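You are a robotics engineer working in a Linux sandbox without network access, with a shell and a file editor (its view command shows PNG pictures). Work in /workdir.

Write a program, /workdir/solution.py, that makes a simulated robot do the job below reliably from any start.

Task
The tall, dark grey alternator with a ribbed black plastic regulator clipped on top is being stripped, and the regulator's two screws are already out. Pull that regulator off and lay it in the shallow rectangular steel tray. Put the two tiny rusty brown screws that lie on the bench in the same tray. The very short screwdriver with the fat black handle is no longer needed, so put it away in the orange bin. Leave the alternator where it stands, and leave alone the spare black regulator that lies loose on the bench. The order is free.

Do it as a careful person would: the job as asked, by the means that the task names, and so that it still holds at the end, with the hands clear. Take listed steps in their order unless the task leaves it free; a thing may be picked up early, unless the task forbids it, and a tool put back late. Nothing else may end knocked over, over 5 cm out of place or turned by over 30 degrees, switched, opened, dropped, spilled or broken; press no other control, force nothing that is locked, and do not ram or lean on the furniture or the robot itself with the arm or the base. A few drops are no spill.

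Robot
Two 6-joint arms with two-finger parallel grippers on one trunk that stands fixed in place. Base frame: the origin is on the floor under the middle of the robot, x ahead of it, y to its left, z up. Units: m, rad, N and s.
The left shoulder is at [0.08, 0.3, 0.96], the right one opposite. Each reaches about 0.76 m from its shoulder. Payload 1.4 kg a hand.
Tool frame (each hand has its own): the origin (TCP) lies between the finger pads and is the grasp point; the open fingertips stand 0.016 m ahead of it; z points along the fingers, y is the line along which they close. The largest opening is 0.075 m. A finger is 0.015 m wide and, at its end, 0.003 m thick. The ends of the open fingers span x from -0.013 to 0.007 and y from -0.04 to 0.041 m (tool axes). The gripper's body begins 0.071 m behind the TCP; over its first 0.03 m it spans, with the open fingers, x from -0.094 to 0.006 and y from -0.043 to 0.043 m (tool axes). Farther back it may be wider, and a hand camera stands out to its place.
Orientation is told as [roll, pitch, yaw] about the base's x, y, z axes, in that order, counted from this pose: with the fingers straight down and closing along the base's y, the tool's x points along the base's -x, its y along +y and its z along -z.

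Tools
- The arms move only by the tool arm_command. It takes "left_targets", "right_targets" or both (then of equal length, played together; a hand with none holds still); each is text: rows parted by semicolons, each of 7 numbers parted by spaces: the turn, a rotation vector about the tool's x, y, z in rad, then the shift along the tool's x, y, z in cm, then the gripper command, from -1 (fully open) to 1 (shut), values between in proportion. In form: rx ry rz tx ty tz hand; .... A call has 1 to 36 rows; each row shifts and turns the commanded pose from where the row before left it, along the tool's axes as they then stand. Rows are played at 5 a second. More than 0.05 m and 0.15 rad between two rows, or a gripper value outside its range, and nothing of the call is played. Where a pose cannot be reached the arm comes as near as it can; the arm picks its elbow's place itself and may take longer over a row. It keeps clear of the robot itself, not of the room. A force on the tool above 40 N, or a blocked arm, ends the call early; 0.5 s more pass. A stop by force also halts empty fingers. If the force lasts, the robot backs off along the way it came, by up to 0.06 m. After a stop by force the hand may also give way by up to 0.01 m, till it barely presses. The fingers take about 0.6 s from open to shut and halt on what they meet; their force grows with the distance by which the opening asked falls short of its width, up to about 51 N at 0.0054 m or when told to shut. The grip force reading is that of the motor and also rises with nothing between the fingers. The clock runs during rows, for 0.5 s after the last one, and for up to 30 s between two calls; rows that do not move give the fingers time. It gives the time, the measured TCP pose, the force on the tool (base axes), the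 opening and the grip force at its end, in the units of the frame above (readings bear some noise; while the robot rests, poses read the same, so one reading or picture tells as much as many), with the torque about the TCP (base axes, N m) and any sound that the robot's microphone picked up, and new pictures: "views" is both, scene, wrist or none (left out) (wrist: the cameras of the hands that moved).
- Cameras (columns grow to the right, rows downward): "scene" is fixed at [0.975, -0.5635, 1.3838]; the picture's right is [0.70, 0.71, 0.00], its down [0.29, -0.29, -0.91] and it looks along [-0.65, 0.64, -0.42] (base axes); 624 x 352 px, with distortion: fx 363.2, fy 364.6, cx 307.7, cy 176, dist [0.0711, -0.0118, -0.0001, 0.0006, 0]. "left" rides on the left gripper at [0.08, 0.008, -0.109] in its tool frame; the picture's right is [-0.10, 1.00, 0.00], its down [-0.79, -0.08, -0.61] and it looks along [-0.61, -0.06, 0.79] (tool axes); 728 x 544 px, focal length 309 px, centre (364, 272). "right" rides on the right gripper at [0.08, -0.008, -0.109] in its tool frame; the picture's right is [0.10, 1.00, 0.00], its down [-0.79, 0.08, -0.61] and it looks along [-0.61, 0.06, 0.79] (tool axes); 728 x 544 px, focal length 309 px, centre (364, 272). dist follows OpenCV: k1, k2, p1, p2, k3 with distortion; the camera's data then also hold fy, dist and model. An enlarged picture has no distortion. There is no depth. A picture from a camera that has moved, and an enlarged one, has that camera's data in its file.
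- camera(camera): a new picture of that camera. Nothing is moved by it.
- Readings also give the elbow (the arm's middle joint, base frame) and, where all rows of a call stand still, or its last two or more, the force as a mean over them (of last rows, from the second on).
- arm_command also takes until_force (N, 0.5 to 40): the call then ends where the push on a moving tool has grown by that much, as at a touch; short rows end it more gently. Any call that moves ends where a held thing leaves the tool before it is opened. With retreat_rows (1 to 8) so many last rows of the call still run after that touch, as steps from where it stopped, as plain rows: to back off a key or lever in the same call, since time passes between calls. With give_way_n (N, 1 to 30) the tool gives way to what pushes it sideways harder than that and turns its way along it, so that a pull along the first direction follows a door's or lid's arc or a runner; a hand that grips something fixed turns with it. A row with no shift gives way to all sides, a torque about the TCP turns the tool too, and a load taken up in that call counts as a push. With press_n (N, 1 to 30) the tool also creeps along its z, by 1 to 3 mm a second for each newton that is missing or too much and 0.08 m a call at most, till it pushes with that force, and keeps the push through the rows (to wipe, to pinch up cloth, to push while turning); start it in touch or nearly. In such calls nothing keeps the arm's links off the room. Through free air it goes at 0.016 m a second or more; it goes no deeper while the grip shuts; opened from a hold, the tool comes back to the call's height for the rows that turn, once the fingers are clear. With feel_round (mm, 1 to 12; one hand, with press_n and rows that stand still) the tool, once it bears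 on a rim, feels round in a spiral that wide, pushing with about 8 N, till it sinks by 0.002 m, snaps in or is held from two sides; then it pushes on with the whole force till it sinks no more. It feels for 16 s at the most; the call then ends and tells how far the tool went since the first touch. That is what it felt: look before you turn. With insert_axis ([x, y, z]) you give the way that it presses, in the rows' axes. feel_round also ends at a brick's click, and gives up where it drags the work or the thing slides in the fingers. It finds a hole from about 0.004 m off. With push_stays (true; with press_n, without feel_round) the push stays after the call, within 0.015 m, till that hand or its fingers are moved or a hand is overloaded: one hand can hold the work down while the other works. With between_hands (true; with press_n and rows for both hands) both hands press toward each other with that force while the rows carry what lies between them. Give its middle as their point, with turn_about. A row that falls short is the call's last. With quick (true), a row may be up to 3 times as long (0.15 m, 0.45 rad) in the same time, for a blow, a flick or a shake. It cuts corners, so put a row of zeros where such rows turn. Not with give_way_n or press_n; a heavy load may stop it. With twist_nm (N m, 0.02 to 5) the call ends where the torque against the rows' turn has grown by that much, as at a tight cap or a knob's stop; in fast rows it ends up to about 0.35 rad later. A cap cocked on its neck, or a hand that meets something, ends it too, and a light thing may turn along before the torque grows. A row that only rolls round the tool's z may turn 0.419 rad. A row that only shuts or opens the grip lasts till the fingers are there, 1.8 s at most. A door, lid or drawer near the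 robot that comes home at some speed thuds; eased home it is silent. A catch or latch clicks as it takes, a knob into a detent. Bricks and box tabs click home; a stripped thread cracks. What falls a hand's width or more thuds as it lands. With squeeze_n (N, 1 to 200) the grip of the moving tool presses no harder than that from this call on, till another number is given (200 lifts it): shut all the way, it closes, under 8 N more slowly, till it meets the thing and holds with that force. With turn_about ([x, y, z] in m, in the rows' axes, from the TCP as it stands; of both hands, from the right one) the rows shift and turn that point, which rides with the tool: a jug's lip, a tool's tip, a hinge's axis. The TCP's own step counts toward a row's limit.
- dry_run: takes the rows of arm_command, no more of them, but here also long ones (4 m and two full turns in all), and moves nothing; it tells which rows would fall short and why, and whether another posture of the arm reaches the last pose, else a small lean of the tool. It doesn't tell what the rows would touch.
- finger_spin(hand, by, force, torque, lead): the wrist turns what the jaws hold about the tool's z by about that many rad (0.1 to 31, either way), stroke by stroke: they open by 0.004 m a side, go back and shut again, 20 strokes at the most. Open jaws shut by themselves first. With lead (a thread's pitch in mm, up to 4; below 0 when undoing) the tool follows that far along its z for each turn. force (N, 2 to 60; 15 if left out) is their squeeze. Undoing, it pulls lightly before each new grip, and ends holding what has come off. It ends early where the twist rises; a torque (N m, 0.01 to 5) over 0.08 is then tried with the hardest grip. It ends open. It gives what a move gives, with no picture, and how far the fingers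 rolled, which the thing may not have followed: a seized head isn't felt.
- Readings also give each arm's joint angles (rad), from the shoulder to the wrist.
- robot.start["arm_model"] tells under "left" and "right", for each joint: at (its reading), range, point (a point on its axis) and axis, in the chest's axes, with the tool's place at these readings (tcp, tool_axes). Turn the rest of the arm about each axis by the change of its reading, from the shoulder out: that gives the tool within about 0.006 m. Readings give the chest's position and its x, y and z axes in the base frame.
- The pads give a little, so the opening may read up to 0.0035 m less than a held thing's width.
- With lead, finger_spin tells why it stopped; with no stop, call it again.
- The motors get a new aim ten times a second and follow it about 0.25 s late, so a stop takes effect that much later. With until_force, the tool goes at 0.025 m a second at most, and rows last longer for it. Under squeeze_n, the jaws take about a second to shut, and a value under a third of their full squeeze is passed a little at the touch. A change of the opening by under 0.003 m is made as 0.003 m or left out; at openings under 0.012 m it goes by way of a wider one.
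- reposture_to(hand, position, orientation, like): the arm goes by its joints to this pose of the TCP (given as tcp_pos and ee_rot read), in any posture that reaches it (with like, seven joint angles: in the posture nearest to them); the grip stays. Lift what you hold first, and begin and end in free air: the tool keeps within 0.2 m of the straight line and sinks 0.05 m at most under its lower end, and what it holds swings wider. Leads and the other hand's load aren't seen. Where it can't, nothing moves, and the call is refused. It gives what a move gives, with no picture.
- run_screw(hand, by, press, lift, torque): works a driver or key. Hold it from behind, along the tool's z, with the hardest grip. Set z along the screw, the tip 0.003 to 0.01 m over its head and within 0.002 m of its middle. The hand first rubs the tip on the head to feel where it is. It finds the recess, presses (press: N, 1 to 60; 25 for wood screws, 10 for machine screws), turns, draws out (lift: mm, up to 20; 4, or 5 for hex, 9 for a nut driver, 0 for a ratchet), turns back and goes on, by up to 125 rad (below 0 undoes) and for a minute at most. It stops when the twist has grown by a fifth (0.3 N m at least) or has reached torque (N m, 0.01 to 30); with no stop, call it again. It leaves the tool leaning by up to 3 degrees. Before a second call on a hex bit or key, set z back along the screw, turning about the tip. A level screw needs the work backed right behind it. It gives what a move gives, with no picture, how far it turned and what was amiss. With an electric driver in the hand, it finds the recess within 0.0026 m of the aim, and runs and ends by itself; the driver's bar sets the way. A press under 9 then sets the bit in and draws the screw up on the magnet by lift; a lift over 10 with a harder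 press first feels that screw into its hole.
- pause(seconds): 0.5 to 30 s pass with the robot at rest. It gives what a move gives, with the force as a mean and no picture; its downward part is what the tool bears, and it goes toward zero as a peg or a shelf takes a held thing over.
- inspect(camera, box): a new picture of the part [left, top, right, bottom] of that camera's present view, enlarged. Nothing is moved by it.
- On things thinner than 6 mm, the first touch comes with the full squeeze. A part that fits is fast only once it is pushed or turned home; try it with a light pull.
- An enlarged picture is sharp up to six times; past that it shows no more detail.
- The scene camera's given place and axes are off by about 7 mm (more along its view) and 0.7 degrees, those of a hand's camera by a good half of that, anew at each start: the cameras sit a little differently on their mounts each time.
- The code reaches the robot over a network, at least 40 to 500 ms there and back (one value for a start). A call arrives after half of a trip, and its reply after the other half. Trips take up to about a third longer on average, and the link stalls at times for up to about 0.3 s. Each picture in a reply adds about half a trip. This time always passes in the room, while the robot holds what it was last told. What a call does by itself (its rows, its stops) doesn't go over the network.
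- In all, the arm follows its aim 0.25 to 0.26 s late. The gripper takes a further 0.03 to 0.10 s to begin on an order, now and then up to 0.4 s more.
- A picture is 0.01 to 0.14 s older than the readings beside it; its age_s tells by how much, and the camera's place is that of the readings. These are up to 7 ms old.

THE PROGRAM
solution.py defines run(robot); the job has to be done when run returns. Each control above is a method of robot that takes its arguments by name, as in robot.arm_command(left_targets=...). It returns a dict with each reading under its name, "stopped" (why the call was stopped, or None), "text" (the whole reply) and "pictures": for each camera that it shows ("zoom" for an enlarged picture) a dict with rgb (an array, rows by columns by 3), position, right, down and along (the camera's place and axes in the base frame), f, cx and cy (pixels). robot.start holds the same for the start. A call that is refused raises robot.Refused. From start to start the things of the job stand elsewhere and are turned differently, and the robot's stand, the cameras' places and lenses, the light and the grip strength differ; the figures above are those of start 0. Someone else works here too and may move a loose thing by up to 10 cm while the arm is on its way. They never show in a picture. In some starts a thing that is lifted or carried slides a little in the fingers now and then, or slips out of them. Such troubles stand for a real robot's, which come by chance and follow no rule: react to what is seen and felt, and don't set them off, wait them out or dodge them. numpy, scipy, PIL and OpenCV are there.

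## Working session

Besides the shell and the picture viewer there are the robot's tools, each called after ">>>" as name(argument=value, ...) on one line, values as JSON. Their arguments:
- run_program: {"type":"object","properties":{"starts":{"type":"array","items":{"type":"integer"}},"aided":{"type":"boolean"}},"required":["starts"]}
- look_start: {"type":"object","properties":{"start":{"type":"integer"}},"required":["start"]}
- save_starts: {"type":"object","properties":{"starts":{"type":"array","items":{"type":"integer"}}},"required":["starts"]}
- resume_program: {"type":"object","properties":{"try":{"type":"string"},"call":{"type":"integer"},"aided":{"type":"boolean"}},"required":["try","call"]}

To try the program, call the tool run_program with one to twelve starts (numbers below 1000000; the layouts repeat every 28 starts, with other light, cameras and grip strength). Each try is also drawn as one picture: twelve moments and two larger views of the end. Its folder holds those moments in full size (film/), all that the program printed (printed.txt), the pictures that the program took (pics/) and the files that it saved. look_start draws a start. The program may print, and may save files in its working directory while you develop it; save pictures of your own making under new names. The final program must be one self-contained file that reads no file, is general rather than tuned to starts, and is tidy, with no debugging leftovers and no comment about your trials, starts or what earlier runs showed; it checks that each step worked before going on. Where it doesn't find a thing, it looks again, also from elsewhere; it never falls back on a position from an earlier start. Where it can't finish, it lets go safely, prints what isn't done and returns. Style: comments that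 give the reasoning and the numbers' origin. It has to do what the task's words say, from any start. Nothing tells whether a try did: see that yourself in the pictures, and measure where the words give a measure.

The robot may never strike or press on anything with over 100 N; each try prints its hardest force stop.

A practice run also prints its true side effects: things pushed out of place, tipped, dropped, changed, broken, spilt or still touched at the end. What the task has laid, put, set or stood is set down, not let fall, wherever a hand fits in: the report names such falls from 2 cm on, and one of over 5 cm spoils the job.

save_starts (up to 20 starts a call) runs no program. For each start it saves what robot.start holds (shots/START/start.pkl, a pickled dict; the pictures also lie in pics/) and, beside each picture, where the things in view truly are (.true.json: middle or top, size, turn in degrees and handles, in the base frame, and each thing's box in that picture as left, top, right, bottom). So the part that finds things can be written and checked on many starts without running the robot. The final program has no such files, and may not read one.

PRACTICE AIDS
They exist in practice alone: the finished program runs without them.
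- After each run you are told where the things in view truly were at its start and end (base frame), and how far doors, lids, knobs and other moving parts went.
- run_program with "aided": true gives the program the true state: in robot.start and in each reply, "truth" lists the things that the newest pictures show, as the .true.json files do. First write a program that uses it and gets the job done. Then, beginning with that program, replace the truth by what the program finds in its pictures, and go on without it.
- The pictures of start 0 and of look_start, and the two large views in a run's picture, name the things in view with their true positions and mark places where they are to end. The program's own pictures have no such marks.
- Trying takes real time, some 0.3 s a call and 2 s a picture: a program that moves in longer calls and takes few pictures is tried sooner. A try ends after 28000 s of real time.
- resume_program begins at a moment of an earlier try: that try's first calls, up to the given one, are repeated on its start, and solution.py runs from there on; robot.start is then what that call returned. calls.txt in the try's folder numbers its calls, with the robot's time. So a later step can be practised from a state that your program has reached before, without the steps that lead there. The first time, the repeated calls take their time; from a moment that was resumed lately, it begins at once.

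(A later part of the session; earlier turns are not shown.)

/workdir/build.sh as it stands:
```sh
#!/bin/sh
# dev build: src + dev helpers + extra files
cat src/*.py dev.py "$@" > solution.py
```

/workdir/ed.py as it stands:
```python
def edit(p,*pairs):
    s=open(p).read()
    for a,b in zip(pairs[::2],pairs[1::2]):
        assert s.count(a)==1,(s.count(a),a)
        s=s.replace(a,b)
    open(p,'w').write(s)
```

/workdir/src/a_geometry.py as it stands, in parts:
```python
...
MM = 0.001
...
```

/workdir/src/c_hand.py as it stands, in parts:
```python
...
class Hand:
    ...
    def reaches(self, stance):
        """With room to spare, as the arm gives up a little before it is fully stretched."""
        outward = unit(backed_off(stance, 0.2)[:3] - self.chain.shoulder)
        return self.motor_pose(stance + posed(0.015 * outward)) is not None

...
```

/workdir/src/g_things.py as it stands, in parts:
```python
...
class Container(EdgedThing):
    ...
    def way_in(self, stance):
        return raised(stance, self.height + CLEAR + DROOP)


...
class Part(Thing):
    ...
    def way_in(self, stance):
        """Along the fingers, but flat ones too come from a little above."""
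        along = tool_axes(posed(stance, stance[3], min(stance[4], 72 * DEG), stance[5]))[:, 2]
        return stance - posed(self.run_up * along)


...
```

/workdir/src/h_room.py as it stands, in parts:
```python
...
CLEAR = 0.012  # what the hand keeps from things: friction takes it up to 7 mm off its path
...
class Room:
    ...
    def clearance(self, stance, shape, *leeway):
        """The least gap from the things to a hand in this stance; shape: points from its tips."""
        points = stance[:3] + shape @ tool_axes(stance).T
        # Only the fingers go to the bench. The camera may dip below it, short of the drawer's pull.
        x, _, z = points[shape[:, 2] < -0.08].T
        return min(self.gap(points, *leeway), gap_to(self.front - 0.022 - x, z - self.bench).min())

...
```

```bash
cd /workdir && cat src/h_room.py; cat t41.py; cat exp_state.py; cat dev.py
```

```text
# ---------------------------------------------------------------- keeping clear

CLEAR = 0.012  # what the hand keeps from things: friction takes it up to 7 mm off its path
DROOP = 0.010  # and so much more than that below it
LEVERS = np.array([1, 1, 1, 0.06, 0.1, 0.1])  # a turn counts by how far it swings the hand's body


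def gap_to(across, above):
    """Distance to an upright prism, from that to its footprint and the height over its top."""
    return np.hypot(np.maximum(across, 0), np.maximum(above, 0)) + np.minimum(np.maximum(across, above), 0)


def sweep_of(move):
    """The length of a move between two stances."""
    return np.linalg.norm(move * LEVERS, axis=-1)


def outside_box(points, pose, size):
    """How far points lie outside a rectangle on the bench; below 0 inside it."""
    return gap_to(*np.moveaxis(np.abs(in_frame(points, pose)[..., :2]) - np.divide(size, 2), -1, 0))


class Room:
    """The bench and the things on it that the hands have to keep clear of."""

    def __init__(self, bench_spots, views):
        self.bench = float(np.median(bench_spots[:, 2]))
        self.front = float(np.percentile(bench_spots[:, 0], 2))  # its edge, but for stray spots
        self.first_views = self.views = views  # of the first and of the latest look round
        self.first_poses, self.poses = {}, {}  # where each thing was first and last seen
        self.snags = []  # the stances that did not work
        self.posts = {}  # the upright cylinders that each takes up: x, y, radius, bottom, top

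    def boxes(self):
        return [box for box in (TRAY, BIN) if box in self.poses]

    def inland(self, point):
        """How far a point is from the bench's edge; below 0 beyond it."""
        return point[0] - self.front

    def holds(self, box, part):
        """A thing that leans on the rim is not in; a tenth of its model may seem to, by error."""
        body = placed(part.body, self.poses[part])
        return np.percentile(outside_box(body, self.poses[box], box.size), 90) < 0

    def note(self, thing, pose):
        """What lies in a container goes with it."""
        if isinstance(thing, Container) and thing in self.poses:
            for part in [p for p in self.posts if isinstance(p, Part) and self.holds(thing, p)]:
                self.note(part, moved_along(self.poses[part], self.poses[thing], pose))
        if thing is SEATED:
            self.note(ALTERNATOR, pose)
        self.clear_away(thing)
        for form in forms_of(thing):
            self.poses.pop(form, None)
        self.poses[thing], self.posts[thing] = pose, []
        for x, y, radius, bottom, top in thing.posts:
            x, y, z = placed([(x, y, 0)], pose)[0]
            self.posts[thing].append((x, y, radius, bottom, top + max(0, z - self.bench - thing.height)))

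    def clear_away(self, part):
        for form in forms_of(part):
            self.posts.pop(form, None)

    def other_posts(self, but):
        return [post for thing, posts in self.posts.items() if thing not in but for post in posts]

    def taken(self, xy, but):
        return any(distance(xy, (x, y)) < radius + 2 * MM and bottom == 0
                   for x, y, radius, bottom, _ in self.other_posts(but))

    def hidden(self, eye, point, depth):
        """Does the line of sight go so deep through the alternator, well below its top?"""
        x, y, z = (np.linspace(point[:3], eye, 50) - self.bench * UP).T
        return any((gap_to(np.hypot(x - px, y - py) - radius,
                           np.maximum(z - min(top, 0.11), bottom - z)) < -depth).any()
                   for px, py, radius, bottom, top in self.posts.get(ALTERNATOR, ()))

    def walled_off(self, eye, points):
        """Which of these points a container's wall hides from this eye."""
        hidden = np.zeros(points.shape[:-1], bool)
        for box in self.boxes():
            ends = in_frame(points, self.poses[box])
            sight = in_frame(eye, self.poses[box]) - ends
            for i, side in itertools.product((0, 1), (-1, 1)):
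                share = (side * box.size[i] / 2 - ends[..., i]) / (sight[..., i] + 1e-9)
                at = ends + share[..., None] * sight
                hidden |= (0 < share) & (share < 1) & (at[..., 2] < MM) & (
                    np.abs(at[..., 1 - i]) < box.size[1 - i] / 2 + MM)
        return hidden

    def obscured(self, eye, point):
        """0 if this eye has a free view of a point and what is round it; 1 or more if it has none."""
        patch = point[:3] + grid((-0.012, 0.012), (-0.012, 0.012), (0,))
        return self.hidden(eye, point, -0.006) + 0.6 * self.walled_off(eye, patch).mean()

    def newly_black(self, views, chart):
        """Places that were empty in the first pictures and are black in these, plainest first."""
        heights = np.arange(0.014, 0.08, 0.012)
        change = np.array([cv2.GaussianBlur(
            chart.lightest(self.first_views, self, height) - chart.lightest(views, self, height),
            (0, 0), 0.008 / chart.step) for height in heights])
        return [np.r_[chart.xy[i, j], self.bench + heights[change[:, i, j].argmax()]]
                for i, j in chart.peaks(change.max(0), 8, 0.02)]

    def gap(self, points, but=(), brush=0):
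        """The least gap from the things to these points. They may brush the posts by so much, but
        never a wall, which they would land on."""
        height = points[:, 2] - self.bench
        gaps = [gap_to(np.hypot(points[:, 0] - x, points[:, 1] - y) - radius,
                       np.maximum(height - top, bottom - height)) + brush
                for x, y, radius, bottom, top in self.other_posts(but)
                if np.hypot(points[0, 0] - x, points[0, 1] - y) < 0.22 + radius]
        gaps += [gap_to(np.abs(outside_box(points, self.poses[box], box.size) + 1.5 * MM) - 1.5 * MM,
                        height - box.height) for box in self.boxes()]
        return min((gap.min() for gap in gaps), default=1)

    def clearance(self, stance, shape, *leeway):
        """The least gap from the things to a hand in this stance; shape: points from its tips."""
        points = stance[:3] + shape @ tool_axes(stance).T
        # Only the fingers go to the bench. The camera may dip below it, short of the drawer's pull.
        x, _, z = points[shape[:, 2] < -0.08].T
        return min(self.gap(points, *leeway), gap_to(self.front - 0.022 - x, z - self.bench).min())

    def choose(self, hands, options, shape, way_in, *leeway):
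        """Of (cost, stance) options, one in the hands' reach with room all along the way in, or
        None, and its merit. A cost counts like so much less room."""
        best, top = None, -np.inf
        for snag in self.snags:
            options = [(cost + 0.008 * (sweep_of(stance - snag) < 0.015), stance) for cost, stance in options]
        for cost, stance in sorted(options, key=lambda option: option[0]):
            if CLEAR - cost <= top:
                break
            room, least, path = CLEAR, max(MM, top + cost), np.linspace(stance, way_in(stance), 5)
            for point in path:
                room = min(room, self.clearance(point, shape, *leeway)) if room > least else room
            if room > least and all(hand.reaches(end) for hand in hands for end in path[[-1, 0]]):
                best, top = stance, room - cost
        log('  stance', hands[0].side, None if best is None else (np.r_[best[:3] * 1e3, best[3:] / DEG], 'room %.1f' % (self.clearance(best, shape, *leeway) * 1e3)))
        return best, top

    def bare_bench(self, chart):
        """Where the chart shows bare bench: pale, grey and without lines, such as a lead's or the
        front edge's. Dirt has no direction and does not count."""
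        colours, seen = chart.colours(self.views, self.bench)
        colour = (colours * seen[..., None]).sum(0) / np.maximum(seen.sum(0), 1)[..., None]
        colour = cv2.GaussianBlur(colour.astype(np.float32), (0, 0), 2 * MM / chart.step)
        lines = cv2.GaussianBlur(chart.edges(self.views, self.bench), (0, 0), 3 * MM / chart.step)
        pale = colour.min(2) > np.maximum(0.7 * colour.max(2), 0.4 * np.percentile(colour, 85))
        return pale & (np.linalg.norm(lines, axis=2) < 0.27)


class Route:
    """A clear way for a hand from where it is to a goal."""

    def __init__(self, room, hand, goal, shape):
        self.room, self.hand, self.shape = room, hand, shape
        self.ends = np.array([hand.stance, goal])
        self.gaps = [room.clearance(raised(end, -DROOP), shape) for end in self.ends]

    def usable(self, stance):
        """From a tight end the way has to lead out into the open."""
        needed = min(CLEAR, *(self.gaps + 0.3 * np.linalg.norm((self.ends - stance)[:, :3], axis=1)))
        return (stance[2] > self.ends[:, 2].min() - MM
                and self.room.clearance(raised(stance, -DROOP), self.shape) > needed - 3 * MM
                and self.hand.motor_pose(stance) is not None)

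    def inland(self, stance):
        return self.room.inland(stance[:3] + tool_axes(stance) @ self.hand.load.middle)

    def risk(self, stance):
        """A thing that slips bounces about as far as it falls. So a load is carried low, and that
        far from the bench's edge, up to the middle of the containers."""
        if self.hand.load is None:
            return 0
        height = stance[2] - self.room.bench
        return height + 2 * max(0, min(0.03 + height, 0.11) - self.inland(stance))

    def search(self):
        """A* on a lattice of 1 cm along the direct way; a load keeps over the bench if it can."""
        start, goal = self.ends
        origin, last = (0, 0, 0, 0), (1 + int(sweep_of(goal - start) / 0.01), 0, 0, 0)
        across = unit(np.cross(UP, goal[:3] - start[:3] + 1e-6))
        steps = np.array([(goal - start) / last[0], posed(0.01 * across), posed(0.01 * UP),
                          posed((0, 0, 0), 15 * DEG)])
        queue, parents = [(0, 0, origin, None)], {}
        while last not in parents:
            if not queue or len(parents) > 30000:
                raise Trouble(f"the {self.hand.side} hand finds no clear way")
            _, cost, node, parent = heapq.heappop(queue)
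            if node in parents:
                continue
            parents[node], stance = parent, start + node @ steps
            if node != origin and not self.usable(stance):
                continue
            cost += 1
            if self.hand.load is not None:
                cost += max(0, stance[2] - self.ends[:, 2].max(), 0.03 - 3 * self.inland(stance)) / 0.01
            for new in node + np.r_[np.eye(4, dtype=int), -np.eye(4, dtype=int)]:
                if -3 <= new[0] <= last[0] + 3 and abs(new[3]) <= 4:  # estimate tripled, for speed
                    heapq.heappush(queue, (cost + 3 * np.abs(new - last).sum(), cost, tuple(new), node))
        nodes = [last]
        while nodes[0] != origin:
            nodes.insert(0, parents[nodes[0]])
        log('  route', len(parents))
        return start + nodes @ steps

    def relax(self, way):
        """Lets the way give to the risk like a rubber band, bent no tighter than some 2 cm."""
        moves = np.r_[np.eye(6)[:4], -np.eye(6)[:4]] * 4 * MM / LEVERS
        for _, i in itertools.product(range(25), range(1, len(way) - 1)):
            def strain(stance):
                return self.risk(stance) + 60 * (sweep_of(way[[i - 1, i + 1]] - stance) ** 2).sum()

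            better = [stance for stance in way[i] + moves if strain(stance) < strain(way[i])]
            way[i] = next(filter(self.usable, sorted(better, key=strain)), way[i])

    def may_cut(self, way):
        line = np.linspace(way[0], way[-1], 2 + int(sweep_of(way[-1] - way[0]) / 0.006))
        more = np.mean(list(map(self.risk, line))) - np.mean(list(map(self.risk, way)))
        return len(way) == 2 or more < 0.015 and all(map(self.usable, line[1:-1]))

    def corners(self):
        """The stances between which the hand goes straight."""
        way, corners = self.search(), []
        if self.hand.load is not None:
            self.relax(way)
        while len(way) > 1:
            way = way[next(i for i in range(len(way) - 1, 0, -1) if self.may_cut(way[:i + 1])):]
            corners.append(way[0])
        return corners
# grasp planning on a state with given screwdriver poses
exec(open('load.py').read())
job=load_state('runs/028_start24',151);room=job.room;h=job.hands[1];h.load=None
log=lambda *a:None
T,B=room.poses[TRAY],room.poses[BIN]
cases={'tray cross near':(T,(-57,-16,92)),'tray along bin side':(T,(0,-32,0)),'tray along alt side':(T,(0,32,0)),'tray far cross':(T,(57,0,90)),'tray far corner':(T,(12,-32,0)),'tray mid':(T,(0,0,20)),
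 'gap':(T,(0,-63,0)),'gap mouth':(T,(-95,-65,8)),'bin left wall':(B,(0,32,0)),'bin right wall':(B,(0,-32,0)),'bin left wall back':(B,(20,32,0)),'bin left wall rev':(B,(0,32,180)),'bin near corner':(B,(-48,32,0)),'bin near cross':(B,(-65,-14,90)),'bin far cross':(B,(65,-14,90)),'bin diag':(B,(-20,10,-45)),'bin mid':(B,(0,0,0)),'bin mid cross':(B,(0,-14,90))}
for n,(box,(x,y,a)) in list(cases.items())[int(sys.argv[1])::2]:
    p=placed([(x*MM,y*MM,0)],box)[0];pose=posed((*p[:2],room.bench+.016+.012*(n=='gap')),a*DEG);room.note(SCREWDRIVER,pose)
    for h in job.hands[::-1]:
        t0=time.time();g=job.grasp(h,SCREWDRIVER)
        if g: break
    if g:
        jaws=gripper_points(g[0]);print('%-20s'%n,h.side,'open %.0f'%(g[0]*1e3),(in_frame(g[1][:3],pose)*1e3).round(),(g[1][3:]/DEG).round(),'room %.1f'%(room.clearance(g[1],jaws,[SCREWDRIVER],3*MM)*1e3),'%.1fs'%(time.time()-t0))
    else: print('%-20s'%n,None,'%.1fs'%(time.time()-t0))

# dev: resume from a dumped state; res.txt = "RUN_startS call part-name [drop mm] [stop]"
def run(robot):
    L=open('/workdir/res.txt').read().strip().split('\n');open('/workdir/res.txt','w').write('\n'.join(L[1:]));a=L[0].split();print(a);rb=_Robot(robot);rb.n=int(a[1]);log('RES',a)
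    folder='/workdir/runs/'+a[0];job=load_state(folder,int(a[1]),rb)
    open('data.pkl','wb').write(open(folder+'/data.pkl','rb').read())
    part=_things()[a[2]]
    if 'drop' in a:
        at=float(a[a.index('drop')+1])*MM;mv=Hand.move;done=[0]
        def move(self,stance,speed=0.12,**o):
            if self.load is not None and done[0]>=0:
                d=distance(self.stance[:3],stance[:3])
                if done[0]+d>at:
                    r=mv(self,self.stance+(stance-self.stance)*(at-done[0])/d,speed,**o);done[0]=-1
                    print('DROP at',self.stance[:3]*1e3);log('DROP at',self.stance[:3]*1e3)
                    self.set_opening(min(self.reading.opening+.012,.075));self.robot.pause(seconds=.5)
                    return {**r,'stopped':'dev drop'}
                done[0]+=d
            return mv(self,stance,speed,**o)
        Hand.move=move
    if 'stop' in a:
        try: job.advance(part)
        except Trouble as t: log('TROUBLE',t)
        dump_state(job,'fell');job.look_at(job.room.poses[part]);return
    print(job.put_away(part));job.park()
import pickle
np.set_printoptions(linewidth=170,suppress=True,precision=1)
LOGF=[]
def log(*a):
    if not LOGF: LOGF.append(open('log.txt','w'))
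    print(*a,file=LOGF[0],flush=True)
def pack(v): return dict(rgb=v.rgb,axes=v.axes,place=v.place,f=v.focal,cx=v.centre[0]+.5,cy=v.centre[1]+.5,clear=v.clear.astype(np.uint8))
def unpack(d):
    v=View(d,d['axes'],d['place']);v.clear=d['clear'].astype(np.float32);return v
def _dev():
    n=[0]
    def wrap_(name):
        f=getattr(Hand,name)
        def g(self,*a,**k):
            v=f(self,*a,**k);n[0]+=1
            pickle.dump(pack(v),open('%s%02d.pkl'%(name,n[0]),'wb'));log('   %s%02d'%(name,n[0]),self.side);return v
        setattr(Hand,name,g)
    wrap_('look');wrap_('zoom')
    ri=Room.__init__
    def init(self,P,views):
        ri(self,P,views);pickle.dump(dict(points=P,bench=self.bench,survey=[pack(v) for v in views],balanced=1),open('data.pkl','wb'))
    Room.__init__=init
if __name__!='__main__': _dev()

# state dumps for the resume harness: state_CALL.pkl
def _things():
    d={n:o for n,o in globals().items() if isinstance(o,Thing)};d.update(S0=SCREWS[0],S1=SCREWS[1]);return d
class _Robot:
    def __init__(s,r): s.r=r;s.n=0;s.start=r.start;s.Refused=r.Refused
    def __getattr__(s,k):
        def f(**a):
            s.n+=1;return getattr(s.r,k)(**a)
        return f
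def dump_state(job,tag):
    class P(pickle.Pickler):
        def persistent_id(s,o):
            if isinstance(o,type) and o.__module__==__name__ and o.__name__ in globals(): return ('g',o.__name__)
            if isinstance(o,Thing): return ('t',next(n for n,t in _things().items() if t is o))
            if isinstance(o,View): return ('v',next((i for i,v in enumerate(job.room.first_views) if v is o),0))
            if isinstance(o,_Robot): return ('r',0)
    n=job.hands[0].robot.n;P(open('state%03d.pkl'%n,'wb')).dump(job);log('STATE',n,tag)
def load_state(folder,n,robot=None):
    vs=[unpack(x) for x in pickle.load(open(folder+'/data.pkl','rb'))['survey']]
    class U(pickle.Unpickler):
        def persistent_load(s,p): return {'g':globals(),'t':_things(),'v':vs,'r':[robot]}[p[0]][p[1]]
    job=U(open(folder+'/state%03d.pkl'%n,'rb')).load();job.room.views=job.room.first_views
    job.room.__dict__.setdefault('snags',[])
    if 'first_poses' not in job.room.__dict__:
        job.room.first_poses={};job.room.first_poses={SCREWDRIVER:max(((SCREWDRIVER.match(showing(vs,p),p[None],3*MM,job.room)[0],p) for p in SCREWDRIVER.find(vs,WHOLE_BENCH,job.room,.7)),key=lambda e:e[0])[1]}
    for h in job.hands:
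        if h.load is not None and not hasattr(h.load,'width'): h.load.width=h.reading.opening
        if h.load is not None and not hasattr(h.load,'body'): h.load.body=h.load.points[:len(h.load.part.body)]
    return job
def _dev2():
    global run
    r0,adv,pk=run,Job.advance,Job.pick
    run=lambda robot:r0(_Robot(robot))
    def advance(job,part): dump_state(job,'advance '+part.name);return adv(job,part)
    def pick(job,hand,part,form): pk(job,hand,part,form);dump_state(job,'picked %s %s'%(part.name,hand.side))
    Job.advance,Job.pick=advance,pick
if __name__!='__main__': _dev2()
```

```bash
cd /workdir && cat src/i_job.py
```

```text
# ---------------------------------------------------------------- the job

WHOLE_BENCH = (0.25, -0.6), (0.8, 0.6)  # all that the arms can reach
# What a look from the front misses: behind the near walls, and on either side of the alternator.
NOOKS = [(TRAY, (-0.065, 0, 0)), (BIN, (-0.04, 0, 0)), (ALTERNATOR, (0.04, -0.12, 0)),
         (ALTERNATOR, (0.04, 0.12, 0))]
SPARE = 0.010  # the fingers open by so much to let go
HARMLESS_FALL = 0.045  # a part that falls into its place from higher up is laid down anew
ATTEMPTS = 10  # rounds of looking and acting for one part; the screwdriver needs three at best


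def bearing(hand, point):
    return np.arctan2(*(point[:2] - hand.chain.shoulder[:2])[::-1])


class Load:
    """What a hand holds, as points from its fingertips in the tool's axes."""

    def __init__(self, part, form, pose, stance, width):
        """The jaws have lined the thing up with themselves and centred it, but left its pitch."""
        axes, swing = tool_axes(stance), np.cos(pose[3] - stance[3])
        ahead, pitch = np.sign(swing), np.arctan2(np.sin(pose[4]), np.cos(pose[4]) * abs(swing))
        self.part, self.width, self.flip = part, width, np.arccos(ahead)
        self.lean = stance[4] - ahead * pitch  # at which it is level
        self.origin = (pose[:3] - stance[:3]) @ axes * (1, 0, 1)
        lined_up = posed(pose, stance[3] + self.flip, pitch, ahead * stance[5])
        self.body, blade = (self.origin + turned(p, lined_up) @ axes for p in (form.body, form.blade))
        self.points, self.middle = np.r_[self.body, blade], self.body.mean(0)

    def resting(self, x, y, floor, heading, lean):
        """The stance in which it rests on this floor with its middle at x, y."""
        axes = tool_axes(posed((x, y, floor), heading, lean))
        xy = (x, y) - axes[:2] @ self.middle
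        return posed((*xy, floor - (self.body @ axes[2]).min()), heading, lean)

    def pose_below(self, stance, bench):
        xy = stance[:2] + tool_axes(stance)[:2] @ self.origin
        return posed((*xy, bench + self.part.height), stance[3] + self.flip)


class Job:
    def __init__(self, robot):
        self.hands = [Hand(robot, side) for side in ("left", "right")]
        self.room = None
        self.laid = set()  # the parts that came down gently and were not touched since
        self.mishaps = 0

    def prepare(self):
        """Look over the bench, calibrate the arms on it, and note where things seem to be."""
        for hand in self.hands:  # up and back from the bench's edge first
            hand.move(posed((0.33, hand.stance[1], hand.chain.points[1, 2] + 0.02), 0, 10 * DEG))
        shots = {hand: survey(hand) for hand in self.hands}
        for hand in self.hands:
            hand.find_fingers(shots[hand])
        spots = calibrate(self.hands, [(hand, *shot) for hand in self.hands for shot in shots[hand]])
        for hand in self.hands:
            grey = colour_at([hand.view(*shot) for shot in shots[hand]], spots)
            # No channel is dimmed, so that overexposed white stays white.
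            hand.balance, hand.home = grey.max() / grey, hand.stance
        self.room = Room(spots, [hand.view(*shot) for hand in self.hands for shot in shots[hand]])
        log('bench %.4f' % self.room.bench)
        for thing in (TRAY, BIN, SEATED, SCREWDRIVER, *SCREWS):
            found = thing.find(self.room.views, WHOLE_BENCH, self.room, proof=0.7)
            if found:
                self.room.note(thing, found[0])
        for thing in (SEATED, BIN, TRAY):  # the hands do not go down before these are known
            if thing not in self.room.poses:
                self.locate(thing)
        self.room.first_poses = dict(self.room.poses)

    # ------------------------------------------------------------ moving

    def hand_for(self, point):
        """The hand that holds something, or else the nearer one; the one on the tray's side
        counts as 12 cm nearer, since most of the work is its own."""
        tray = self.room.poses.get(TRAY, np.zeros(3))
        return min(self.hands, key=lambda hand: (
            hand.load is None,
            distance(hand.chain.shoulder, point[:3]) - 0.12 * (hand.chain.shoulder[1] * tray[1] > 0)))

    @staticmethod
    def shape(hand, opening=0):
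        points = gripper_points(max(opening, hand.reading.opening))
        return points if hand.load is None else np.r_[points, hand.load.points]

    def check_hold(self, hand, stopped):
        if hand.load is not None and stopped:
            hand.set_opening(0)  # time for the fingers to shut, if they are empty
        if hand.load is not None and hand.reading.opening < 0.3 * hand.load.width:
            load, hand.load = hand.load, None
            self.room.poses[load.part] = load.pose_below(hand.stance, self.room.bench)
            lowest = hand.stance[2] + (load.body @ tool_axes(hand.stance)[2]).min()
            if lowest - self.room.bench < HARMLESS_FALL:
                self.laid.add(load.part)
            hand.set_opening(0.02)  # the fingers may have caught an end of it
            raise Trouble(f"the {load.part.name} slipped out of the fingers")

    def step(self, hand, stance, speed):
        stopped = hand.move(stance, speed)["stopped"]
        log('   step', hand.side, np.r_[stance[:3] * 1e3, stance[3:] / DEG], (hand.stance - stance)[:3] * 1e3, '%.1f' % (hand.reading.opening * 1e3), hand.reading.force)
        self.check_hold(hand, stopped)
        if stopped:
            raise Trouble(f"the {hand.side} hand was stopped: {stopped}")

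    def travel(self, hand, goal):
        for stance in Route(self.room, hand, goal, self.shape(hand)).corners():
            self.step(hand, stance, 0.12 if hand.load is None else 0.08)

    def park(self, but=None):
        for hand in self.hands:
            if hand is not but and hand.load is None and distance(hand.stance[:3], hand.home[:3]) > 0.03:
                self.travel(hand, hand.home)

    def go_in(self, hand, stance, start):
        """From the start of the way in to its end, gently; returns what is missing of it."""
        if distance(hand.stance[:2], start[:2]) > 0.004:
            self.step(hand, start, 0.04)
        # A flat way leads under an overhang, where a few mm of height count: it is crept all along.
        back, stopped = unit(start[:3] - stance[:3]), None
        if back[2] > 0.6:  # friction alone reads up to 15 N
            stopped = hand.move(stance + posed(0.008 * back), 0.04, until_force=18)["stopped"]
        miss = stance[:3] - hand.stance[:3] if stopped else hand.creep(stance)
        self.check_hold(hand, stopped)
        return miss

    # ------------------------------------------------------------ looking

    def look_at(self, point):
        """Pictures of a place from three sides, each as steep as the arm's reach allows. The hand
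        stays short of the alternator's shaft: the back of the bench is full of tall things."""
        room, hand, views = self.room, self.hand_for(point), []
        farthest = room.posts[ALTERNATOR][0][0] if ALTERNATOR in room.posts else room.front + 0.08
        self.park(but=hand)
        for side in np.array([30, 0, -30]) * DEG * np.sign(hand.stance[1] - point[1]):
            heading = bearing(hand, point) - side
            options = [(0.03 * lean + 0.1 * way + 0.02 * abs(askew),
                        backed_off(posed(point, heading + askew, lean), way))
                       for way, askew, lean in grid((0.11, 0.14, 0.18, 0.22),
                                                    np.arange(-20, 21, 10) * DEG,
                                                    np.arange(10, 61, 5) * DEG)]
            options = [(cost + 0.02 * room.obscured(stance[:3] + tool_axes(stance) @ CAMERA, point),
                        stance) for cost, stance in options if stance[0] < farthest]
            stance, _ = room.choose([hand], options, self.shape(hand, WIDEST),
                                    lambda s: raised(s, -0.025))
            if stance is not None:
                self.travel(hand, stance)
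                if hand.load is None and hand.reading.opening < 0.04:  # they are in the view
                    hand.set_opening(WIDEST)
                views.append(hand.look())
        for box in (TRAY, BIN):
            if views and box in room.poses and distance(room.poses[box][:2], point[:2]) < 0.16:
                for pose in box.find(views, around(room.poses[box], 0.2), room, proof=1.6)[:1]:
                    room.note(box, pose)
        return views

    def spot(self, forms, lead):
        """Look at one place; returns the form of a thing that fits best there, or None. A good
        match that lies well aside gets a look of its own, and the two looks are rated together."""
        views = []
        for _ in range(2):
            views += self.look_at(lead)
            found = [(rating / form.least_rating, form, pose) for form in forms if views
                     for rating, pose in form.rated(views, around(lead), self.room)]
            proof, form, pose = max(found, key=lambda entry: entry[0], default=(0, None, lead))
            if proof < 0.75 or distance(pose[:3], lead[:3]) < 0.04:
                break
            lead = pose
        if proof < 1:
            return None
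        self.room.note(form, pose)
        return form

    def leads(self, forms):
        """Places to look at: where the thing was and the nooks near that, what a new look round
        suggests, and the other nooks."""
        room = self.room
        last = [room.poses[form] for form in forms if form in room.poses][:1]
        nooks = [placed([offset], room.poses[thing])[0, :2] for thing, offset in NOOKS
                 if thing in room.poses and isinstance(forms[0], Part)]
        nooks = [np.r_[xy, room.bench + forms[0].height] for xy in nooks]
        near = [bool(last) and distance(nook[:2], last[0][:2]) < 0.12 for nook in nooks]
        yield from last + [nook for nook, is_near in zip(nooks, near) if is_near]
        self.park()
        room.views = [hand.view(*shot) for hand in self.hands if hand.load is None
                      for shot in survey(hand)]
        yield from forms[0].find(room.views, WHOLE_BENCH, room, proof=0.5)[:2]
        if len(forms) > 1:
            yield from room.newly_black(room.views, Chart(*WHOLE_BENCH, 3 * MM))[:3]
        yield from (nook for nook, is_near in zip(nooks, near) if not is_near)

    def locate(self, *forms):
        """Find a thing in one of the forms that it may have now; returns that form."""
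        for lead in self.leads(forms):
            form = self.spot(forms, lead)
            if form:
                return form
        raise Trouble(f"the {forms[0].name} was not found")

    def locate_regulator(self):
        poses = self.room.poses
        if not any(form in poses for form in LOOSE):
            return self.locate(SEATED)
        form, place = (REGULATOR, REGULATOR) if REGULATOR in self.laid else (CROOKED, SEATED)
        return place in poses and self.spot([form], poses[place]) or self.locate(*LOOSE)

    def moved_box(self, view):
        """A container that this view plainly shows in a new place, or None."""
        for box in (TRAY, BIN):
            found = box.find([view], around(self.room.poses[box], 0.2), self.room, proof=2)
            if found and not alike(found[0], self.room.poses[box], 0.014):
                return box
        return None

    def confirm(self, hand, thing):
        """A last look from the start of the way in: is the thing still there? So flat a view tells
        little of a small thing's distance, so it only corrects the pose sideways."""
        view, pose = hand.look(), self.room.poses[thing]
        if view.place[2] < pose[2] + 0.01:  # behind flat fingers the camera sees nothing of it
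            return True
        if isinstance(thing, Container):
            found = thing.find([view], around(pose, 0.2), self.room)
            return bool(found) and alike(found[0], pose, 0.008)
        if self.moved_box(view):
            return False
        if isinstance(thing, (Screw, MountedRegulator)):
            view = hand.zoom(view, pose[:3], 0.05)
        ray = unit(pose[:3] - view.place)
        across = unit(np.cross(ray, UP))
        for seen in thing.find([view], around(pose, 0.08), self.room, proof=0.6):
            miss = seen[:3] - pose[:3]
            if np.linalg.norm(np.cross(miss, ray)) < 0.007 and np.linalg.norm(miss) < 0.02:
                log('   sideways %.1f' % (miss @ across * 1e3))
                self.room.note(thing, pose + posed(miss @ across * across))
                return True
        return False

    def approach(self, hand, thing, plan, way_in):
        """Go to the start of the way in, and again if things have moved; returns the stance."""
        poses, unmoved = self.room.poses, False
        for _ in range(4):
            self.park(but=hand)
            before, stance = dict(poses), plan()
            if stance is None:
                raise Trouble(f"the {hand.side} hand finds no room at the {thing.name}")
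            self.travel(hand, way_in(stance))
            if unmoved or self.confirm(hand, thing):
                return moved_along(stance, before[thing], poses[thing])
            if self.locate(*forms_of(thing)) is not thing:
                break
            unmoved = all(alike(before[t], poses[t], 0.008) for t in (thing, TRAY, BIN))
        raise Trouble(f"the {thing.name} does not keep still")

    # ------------------------------------------------------------ picking up and laying down

    def way_in(self, form, stance):
        return (BIN if self.room.holds(BIN, form) else form).way_in(stance)

    def grasp(self, hand, form):
        """The opening and the stance of the grip with the most room, or None."""
        room, pose, found = self.room, self.room.poses[form], []
        leeway = [ALTERNATOR if isinstance(form, MountedRegulator) else form], 3 * MM
        for rank, (opening, points) in enumerate(form.grips):
            # No wall may come between the fingers, and neither of them below the bench.
            jaws = np.r_[gripper_points(opening), grid((0,), np.linspace(-1, 1, 17) * opening / 2, (0,))]
            options = [(cost, raised(stance, max(0, room.bench - stance[2] + np.abs(
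                tool_axes(stance)[2, :2]) @ (0.005, opening / 2))))
                       for cost, stance in form.grasps(pose, opening, points, bearing(hand, pose))]
            stance, merit = room.choose([hand], options, jaws, functools.partial(self.way_in, form), *leeway)
            if stance is not None:
                found.append((merit - 0.005 * rank, opening, stance))
                if merit > CLEAR - 0.005:  # no later grip can beat it
                    break
        return max(found, key=lambda entry: entry[0])[1:] if found else None

    def pick(self, hand, part, form):
        def plan():
            opening, stance = self.grasp(hand, form) or (hand.reading.opening, None)
            hand.set_opening(opening)
            return stance

        stance = self.approach(hand, form, plan, functools.partial(self.way_in, form))
        top, opening = self.way_in(form, stance), hand.reading.opening
        if np.abs(self.go_in(hand, stance, top)).max() > 0.006:
            trouble = "met something"
        else:
            hand.set_opening(0, squeeze_n=form.squeeze)
            log('  grip %.1f' % (hand.reading.opening * 1e3), hand.reading.force)
            trouble = f"shut to {hand.reading.opening / MM:.1f} mm"
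            if form.widths[0] < hand.reading.opening < form.widths[1]:
                hand.load = Load(part, form, self.room.poses[form], hand.stance, hand.reading.opening)
                self.room.clear_away(part)
                self.laid.discard(part)
                if self.lift(hand, stance, top, form.lift_speed):
                    return
                hand.load, trouble = None, "could not lift"
            hand.set_opening(opening)
        self.room.snags.append(stance)
        self.step(hand, top, 0.05)
        raise Trouble(f"the fingers {trouble} at the {form.name}")

    def lift(self, hand, stance, top, speed):
        """Straight up if there is room, as the way in may begin beyond the bench's edge."""
        path = np.linspace(stance, raised(stance, top[2] - stance[2]), 5)
        gaps = [self.room.clearance(point, self.shape(hand)) for point in path]
        if min(gaps) > min(gaps[0], 0.008) - MM and hand.reaches(path[-1]):
            top = path[-1]
        stopped = hand.move(top, speed)["stopped"]
        log('   lift', (hand.stance - top)[:3] * 1e3, '%.1f' % (hand.reading.opening * 1e3), hand.reading.force)
        self.check_hold(hand, stopped)
        return distance(hand.stance[:3], top[:3]) < 0.022

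    def let_go(self, hand, stance, top):
        """Lower the load till it rests, open a little, and draw back."""
        lowest = [(points @ tool_axes(stance)[2]).min() for points in (hand.load.points, hand.load.body)]
        if self.go_in(hand, stance, top)[2] < -0.02 - np.ptp(lowest):  # a blade may touch first
            self.room.snags.append(stance)
            self.step(hand, top, 0.05)
            raise Trouble(f"the {hand.load.part.name} met something on its way down")
        self.release(hand, top)

    def release(self, hand, top):
        self.room.note(hand.load.part, hand.load.pose_below(hand.stance, self.room.bench))
        hand.load = None
        hand.set_opening(min(hand.reading.opening + SPARE, WIDEST))
        self.step(hand, top, 0.05)

    def leans(self, load):
        """Options (cost, lean) to lay a load down; at another lean it lands on one end."""
        tips = [(abs(wrap(change, np.pi)), load.lean + change) for change in np.arange(-180, 180, 5) * DEG]
        return [(load.part.tip_cost * tip, lean) for tip, lean in tips
                if 0 < lean < 72 * DEG and tip < load.part.most_tip + DEG]

    def lay_in(self, hand, box):
        def plan():
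            pose, floor = self.room.poses[box], self.room.bench + box.floor
            options = [(cost + more, hand.load.resting(*placed([(x, y, 0)], pose)[0, :2], floor,
                                                       pose[3] + heading, lean))
                       for cost, x, y, heading in hand.load.part.places
                       for more, lean in self.leans(hand.load)]
            shape = self.shape(hand, hand.reading.opening + SPARE)
            for short in (0, 0.005, 0.01):  # where the hand does not fit, it lets go just above
                stance, _ = self.room.choose(
                    [hand], [(cost, raised(stance, short)) for cost, stance in options], shape, box.way_in)
                if stance is not None:
                    return stance
            return None

        stance = self.approach(hand, box, plan, box.way_in)
        part = hand.load.part
        self.let_go(hand, stance, box.way_in(stance))
        self.laid.add(part)

    def free_places(self, load, toward):
        """Options (cost, stance) to lay a load on bare bench, well away from its edge."""
        room, chart, options = self.room, Chart((0.3, -0.3), (0.62, 0.3), 2 * MM), []
        bare = room.bare_bench(chart)
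        footprint = grid(np.arange(-15, 40, 3), np.arange(-24, 25, 3), (0,)) * MM
        for heading in np.arange(-50, 51, 10) * DEG:
            covered = 1 - chart.correlate(bare, footprint @ turn([0, 0, -heading]), 1 / len(footprint))
            for i, j in np.argwhere(covered[::2, ::2] < 0.08) * 2:
                point = np.r_[chart.xy[i, j], room.bench]
                inland = room.inland(point)
                if inland > 0.016 and all(outside_box(point, room.poses[box], box.size) > 0
                                          for box in (TRAY, BIN)):
                    cost = (0.05 * covered[i, j] + 0.002 * abs(heading) + 0.3 * max(0, 0.03 - inland)
                            + 0.05 * distance(point[:2], toward[:2]))
                    options += [(cost + 0.01 * abs(lean - load.lean), load.resting(*point, heading, lean))
                                for lean in np.array([26, 32, 38, 44]) * DEG]
        return options

    def lay_on_bench(self, hands, toward):
        """The first hand lays its load where all these hands reach it."""
        hand, part = hands[0], hands[0].load.part
        above = functools.partial(raised, height=0.03)
        for _ in range(3):
            stance, _ = self.room.choose(hands, self.free_places(hand.load, toward),
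                                         self.shape(hand, part.grips[0][0]), above)
            if stance is None:
                break
            self.travel(hand, above(stance))
            moved = self.moved_box(hand.look())
            if not moved:
                return self.let_go(hand, stance, above(stance))
            self.locate(moved)
        raise Trouble(f"there is no free place for the {part.name}")

    # ------------------------------------------------------------ the steps

    def advance(self, part):
        """Look where the part is and bring it one stage on; True once it is seen in its place."""
        room = self.room
        taker = min(self.hands, key=lambda h: distance(h.chain.shoulder, room.poses[part.box][:3]))
        hand = next((hand for hand in self.hands if hand.load is not None), None)
        if hand is None:
            form = self.locate_regulator() if part is REGULATOR else self.locate(*forms_of(part))
            inside = room.holds(part.box, form)
            if inside and part in self.laid:
                return True
            near = self.hand_for(room.poses[form])
            hand = next((hand for hand in sorted(self.hands, key=lambda h: h is not near)
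                         if self.grasp(hand, form) is not None), None)
            if hand is None:
                if inside:  # it fell in, and where the fingers cannot set it right
                    return True
                raise Trouble(f"no hand gets at the {form.name}")
            self.pick(hand, part, form)
        if hand is taker:
            self.lay_in(hand, part.box)
        else:  # neither arm reaches both ends of the bench
            self.lay_on_bench([hand, taker], room.poses[part.box])
        return False

    def unload(self, hand):
        """Get rid of a load without letting it fall: on bare bench, or else on what is below."""
        try:
            self.lay_on_bench([hand], hand.stance)
        except Trouble:
            if hand.load is not None:
                top = hand.stance
                hand.move(np.r_[top[:2], self.room.bench, top[3:]], 0.025, until_force=15)
                self.release(hand, top)

    def put_away(self, part):
        """Returns None when it is done, or else what stood in the way."""
        troubles = []
        for _ in range(ATTEMPTS):
            log('==', part.name)
            try:
                if self.advance(part):
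                    return None
            except Trouble as trouble:
                log('TROUBLE', trouble)
                self.mishaps += 1
                troubles.append(str(trouble))
                if troubles.count(troubles[-1]) == (4 if "fingers" in troubles[-1] else 2):
                    break
        for hand in self.hands:
            if hand.load is not None:
                self.unload(hand)
        return troubles[-1] if troubles else "it was not seen there"


def run(robot):
    # The screws go first: they lie on the only free strip of the bench, where the screwdriver
    # changes hands and where a falling regulator would hit them.
    parts = (*SCREWS, SCREWDRIVER, REGULATOR)
    job, undone = Job(robot), dict.fromkeys(parts, "it was not begun")
    try:
        job.prepare()
        for _ in range(2):  # after a mishap all is looked over once more
            for part in parts:
                undone[part] = job.put_away(part)
            if not job.mishaps:
                break
        job.park()
    except (Trouble, robot.Refused) as trouble:
        print(f"Stopped: {trouble}.")
    for part, reason in undone.items():
        if reason:
            print(f"Not done: the {part.name} into the {part.box.name}: {reason}.")
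```

```bash
cd /workdir && cp -r src old/src_ctx9a && cat ed.py && python - <<'E'
from ed import edit
edit('src/h_room.py','''            room, least, path = CLEAR, max(MM, top + cost), np.linspace(stance, way_in(stance), 5)
            for point in path:
                room = min(room, self.clearance(point, shape, *leeway)) if room > least else room
            if room > least and all(hand.reaches(end) for hand in hands for end in path[[-1, 0]]):
                best, top = stance, room - cost
''','''            merit, path = CLEAR - cost, np.linspace(stance, way_in(stance), 5)
            for point in path:
                if merit > top:
                    merit = min(merit, worth(self.clearance(point, shape, *leeway)) - cost)
            if merit > top and all(hand.reaches(end) for hand in hands for end in path[[-1, 0]]):
                best, top = stance, merit
''','''def sweep_of(move):''','''def worth(room):
    """The first 5 mm of room count threefold: the hand often strays by that much."""
    return room - 2 * max(0, 0.005 - room) if room > MM else -np.inf


def sweep_of(move):''')
E
./build.sh; (python t41.py 0 > /tmp/a.txt 2>&1 &) ; python t41.py 1; sleep 5; cat /tmp/a.txt
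```

```text
def edit(p,*pairs):
    s=open(p).read()
    for a,b in zip(pairs[::2],pairs[1::2]):
        assert s.count(a)==1,(s.count(a),a)
        s=s.replace(a,b)
    open(p,'w').write(s)
  find screwdriver 14 0.59 [573 236 894] [0 0 0] | 0.23 [575 399 894] [143   0   0] | 0.09 [ 482 -269  894] [93  0  0]
tray along bin side  right open 20 [47.  2. -4.] [  0.  30. -15.] room 3.3 5.2s
tray far cross       None 7.8s
tray mid             right open 42 [  5.   0. -10.] [20. 30.  0.] room 15.5 0.5s
gap mouth            right open 42 [-6. -1. -3.] [-12.  54.   0.] room 1.0 6.1s
bin right wall       right open 20 [51.  2. -4.] [ 30.  24. -30.] room 1.4 3.5s
bin left wall rev    right open 20 [40.  1. -4.] [10. 30. 15.] room 3.0 5.2s
bin near cross       None 4.4s
bin diag             right open 20 [45. -0. -4.] [-45.  36.   0.] room 2.9 4.2s
bin mid cross        right open 42 [-6. -2. -8.] [-90.  30.  15.] room 10.9 1.0s
```

```bash
cd /workdir && sleep 10; cat /tmp/a.txt
```

```text
  find screwdriver 14 0.59 [573 236 894] [0 0 0] | 0.23 [575 399 894] [143   0   0] | 0.09 [ 482 -269  894] [93  0  0]
tray cross near      right open 20 [48. -3. -4.] [92. 30.  0.] room 1.1 9.3s
tray along alt side  right open 20 [47. -2. -4.] [ 0. 30. 15.] room 4.1 5.2s
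tray far corner      right open 20 [47.  3. -4.] [ 0. 30.  0.] room 2.0 5.2s
gap                  None 6.4s
bin left wall        right open 20 [51. -2. -4.] [-30.  24.  30.] room 1.5 5.6s
bin left wall back   None 5.9s
bin near corner      right open 20 [47. -1. -4.] [10. 30. 15.] room 3.9 5.0s
bin far cross        right open 20 [45.  1. -4.] [100.  30. -30.] room 2.9 7.6s
bin mid              right open 20 [47.  0. -4.] [ 0. 30.  0.] room 4.2 2.8s
```

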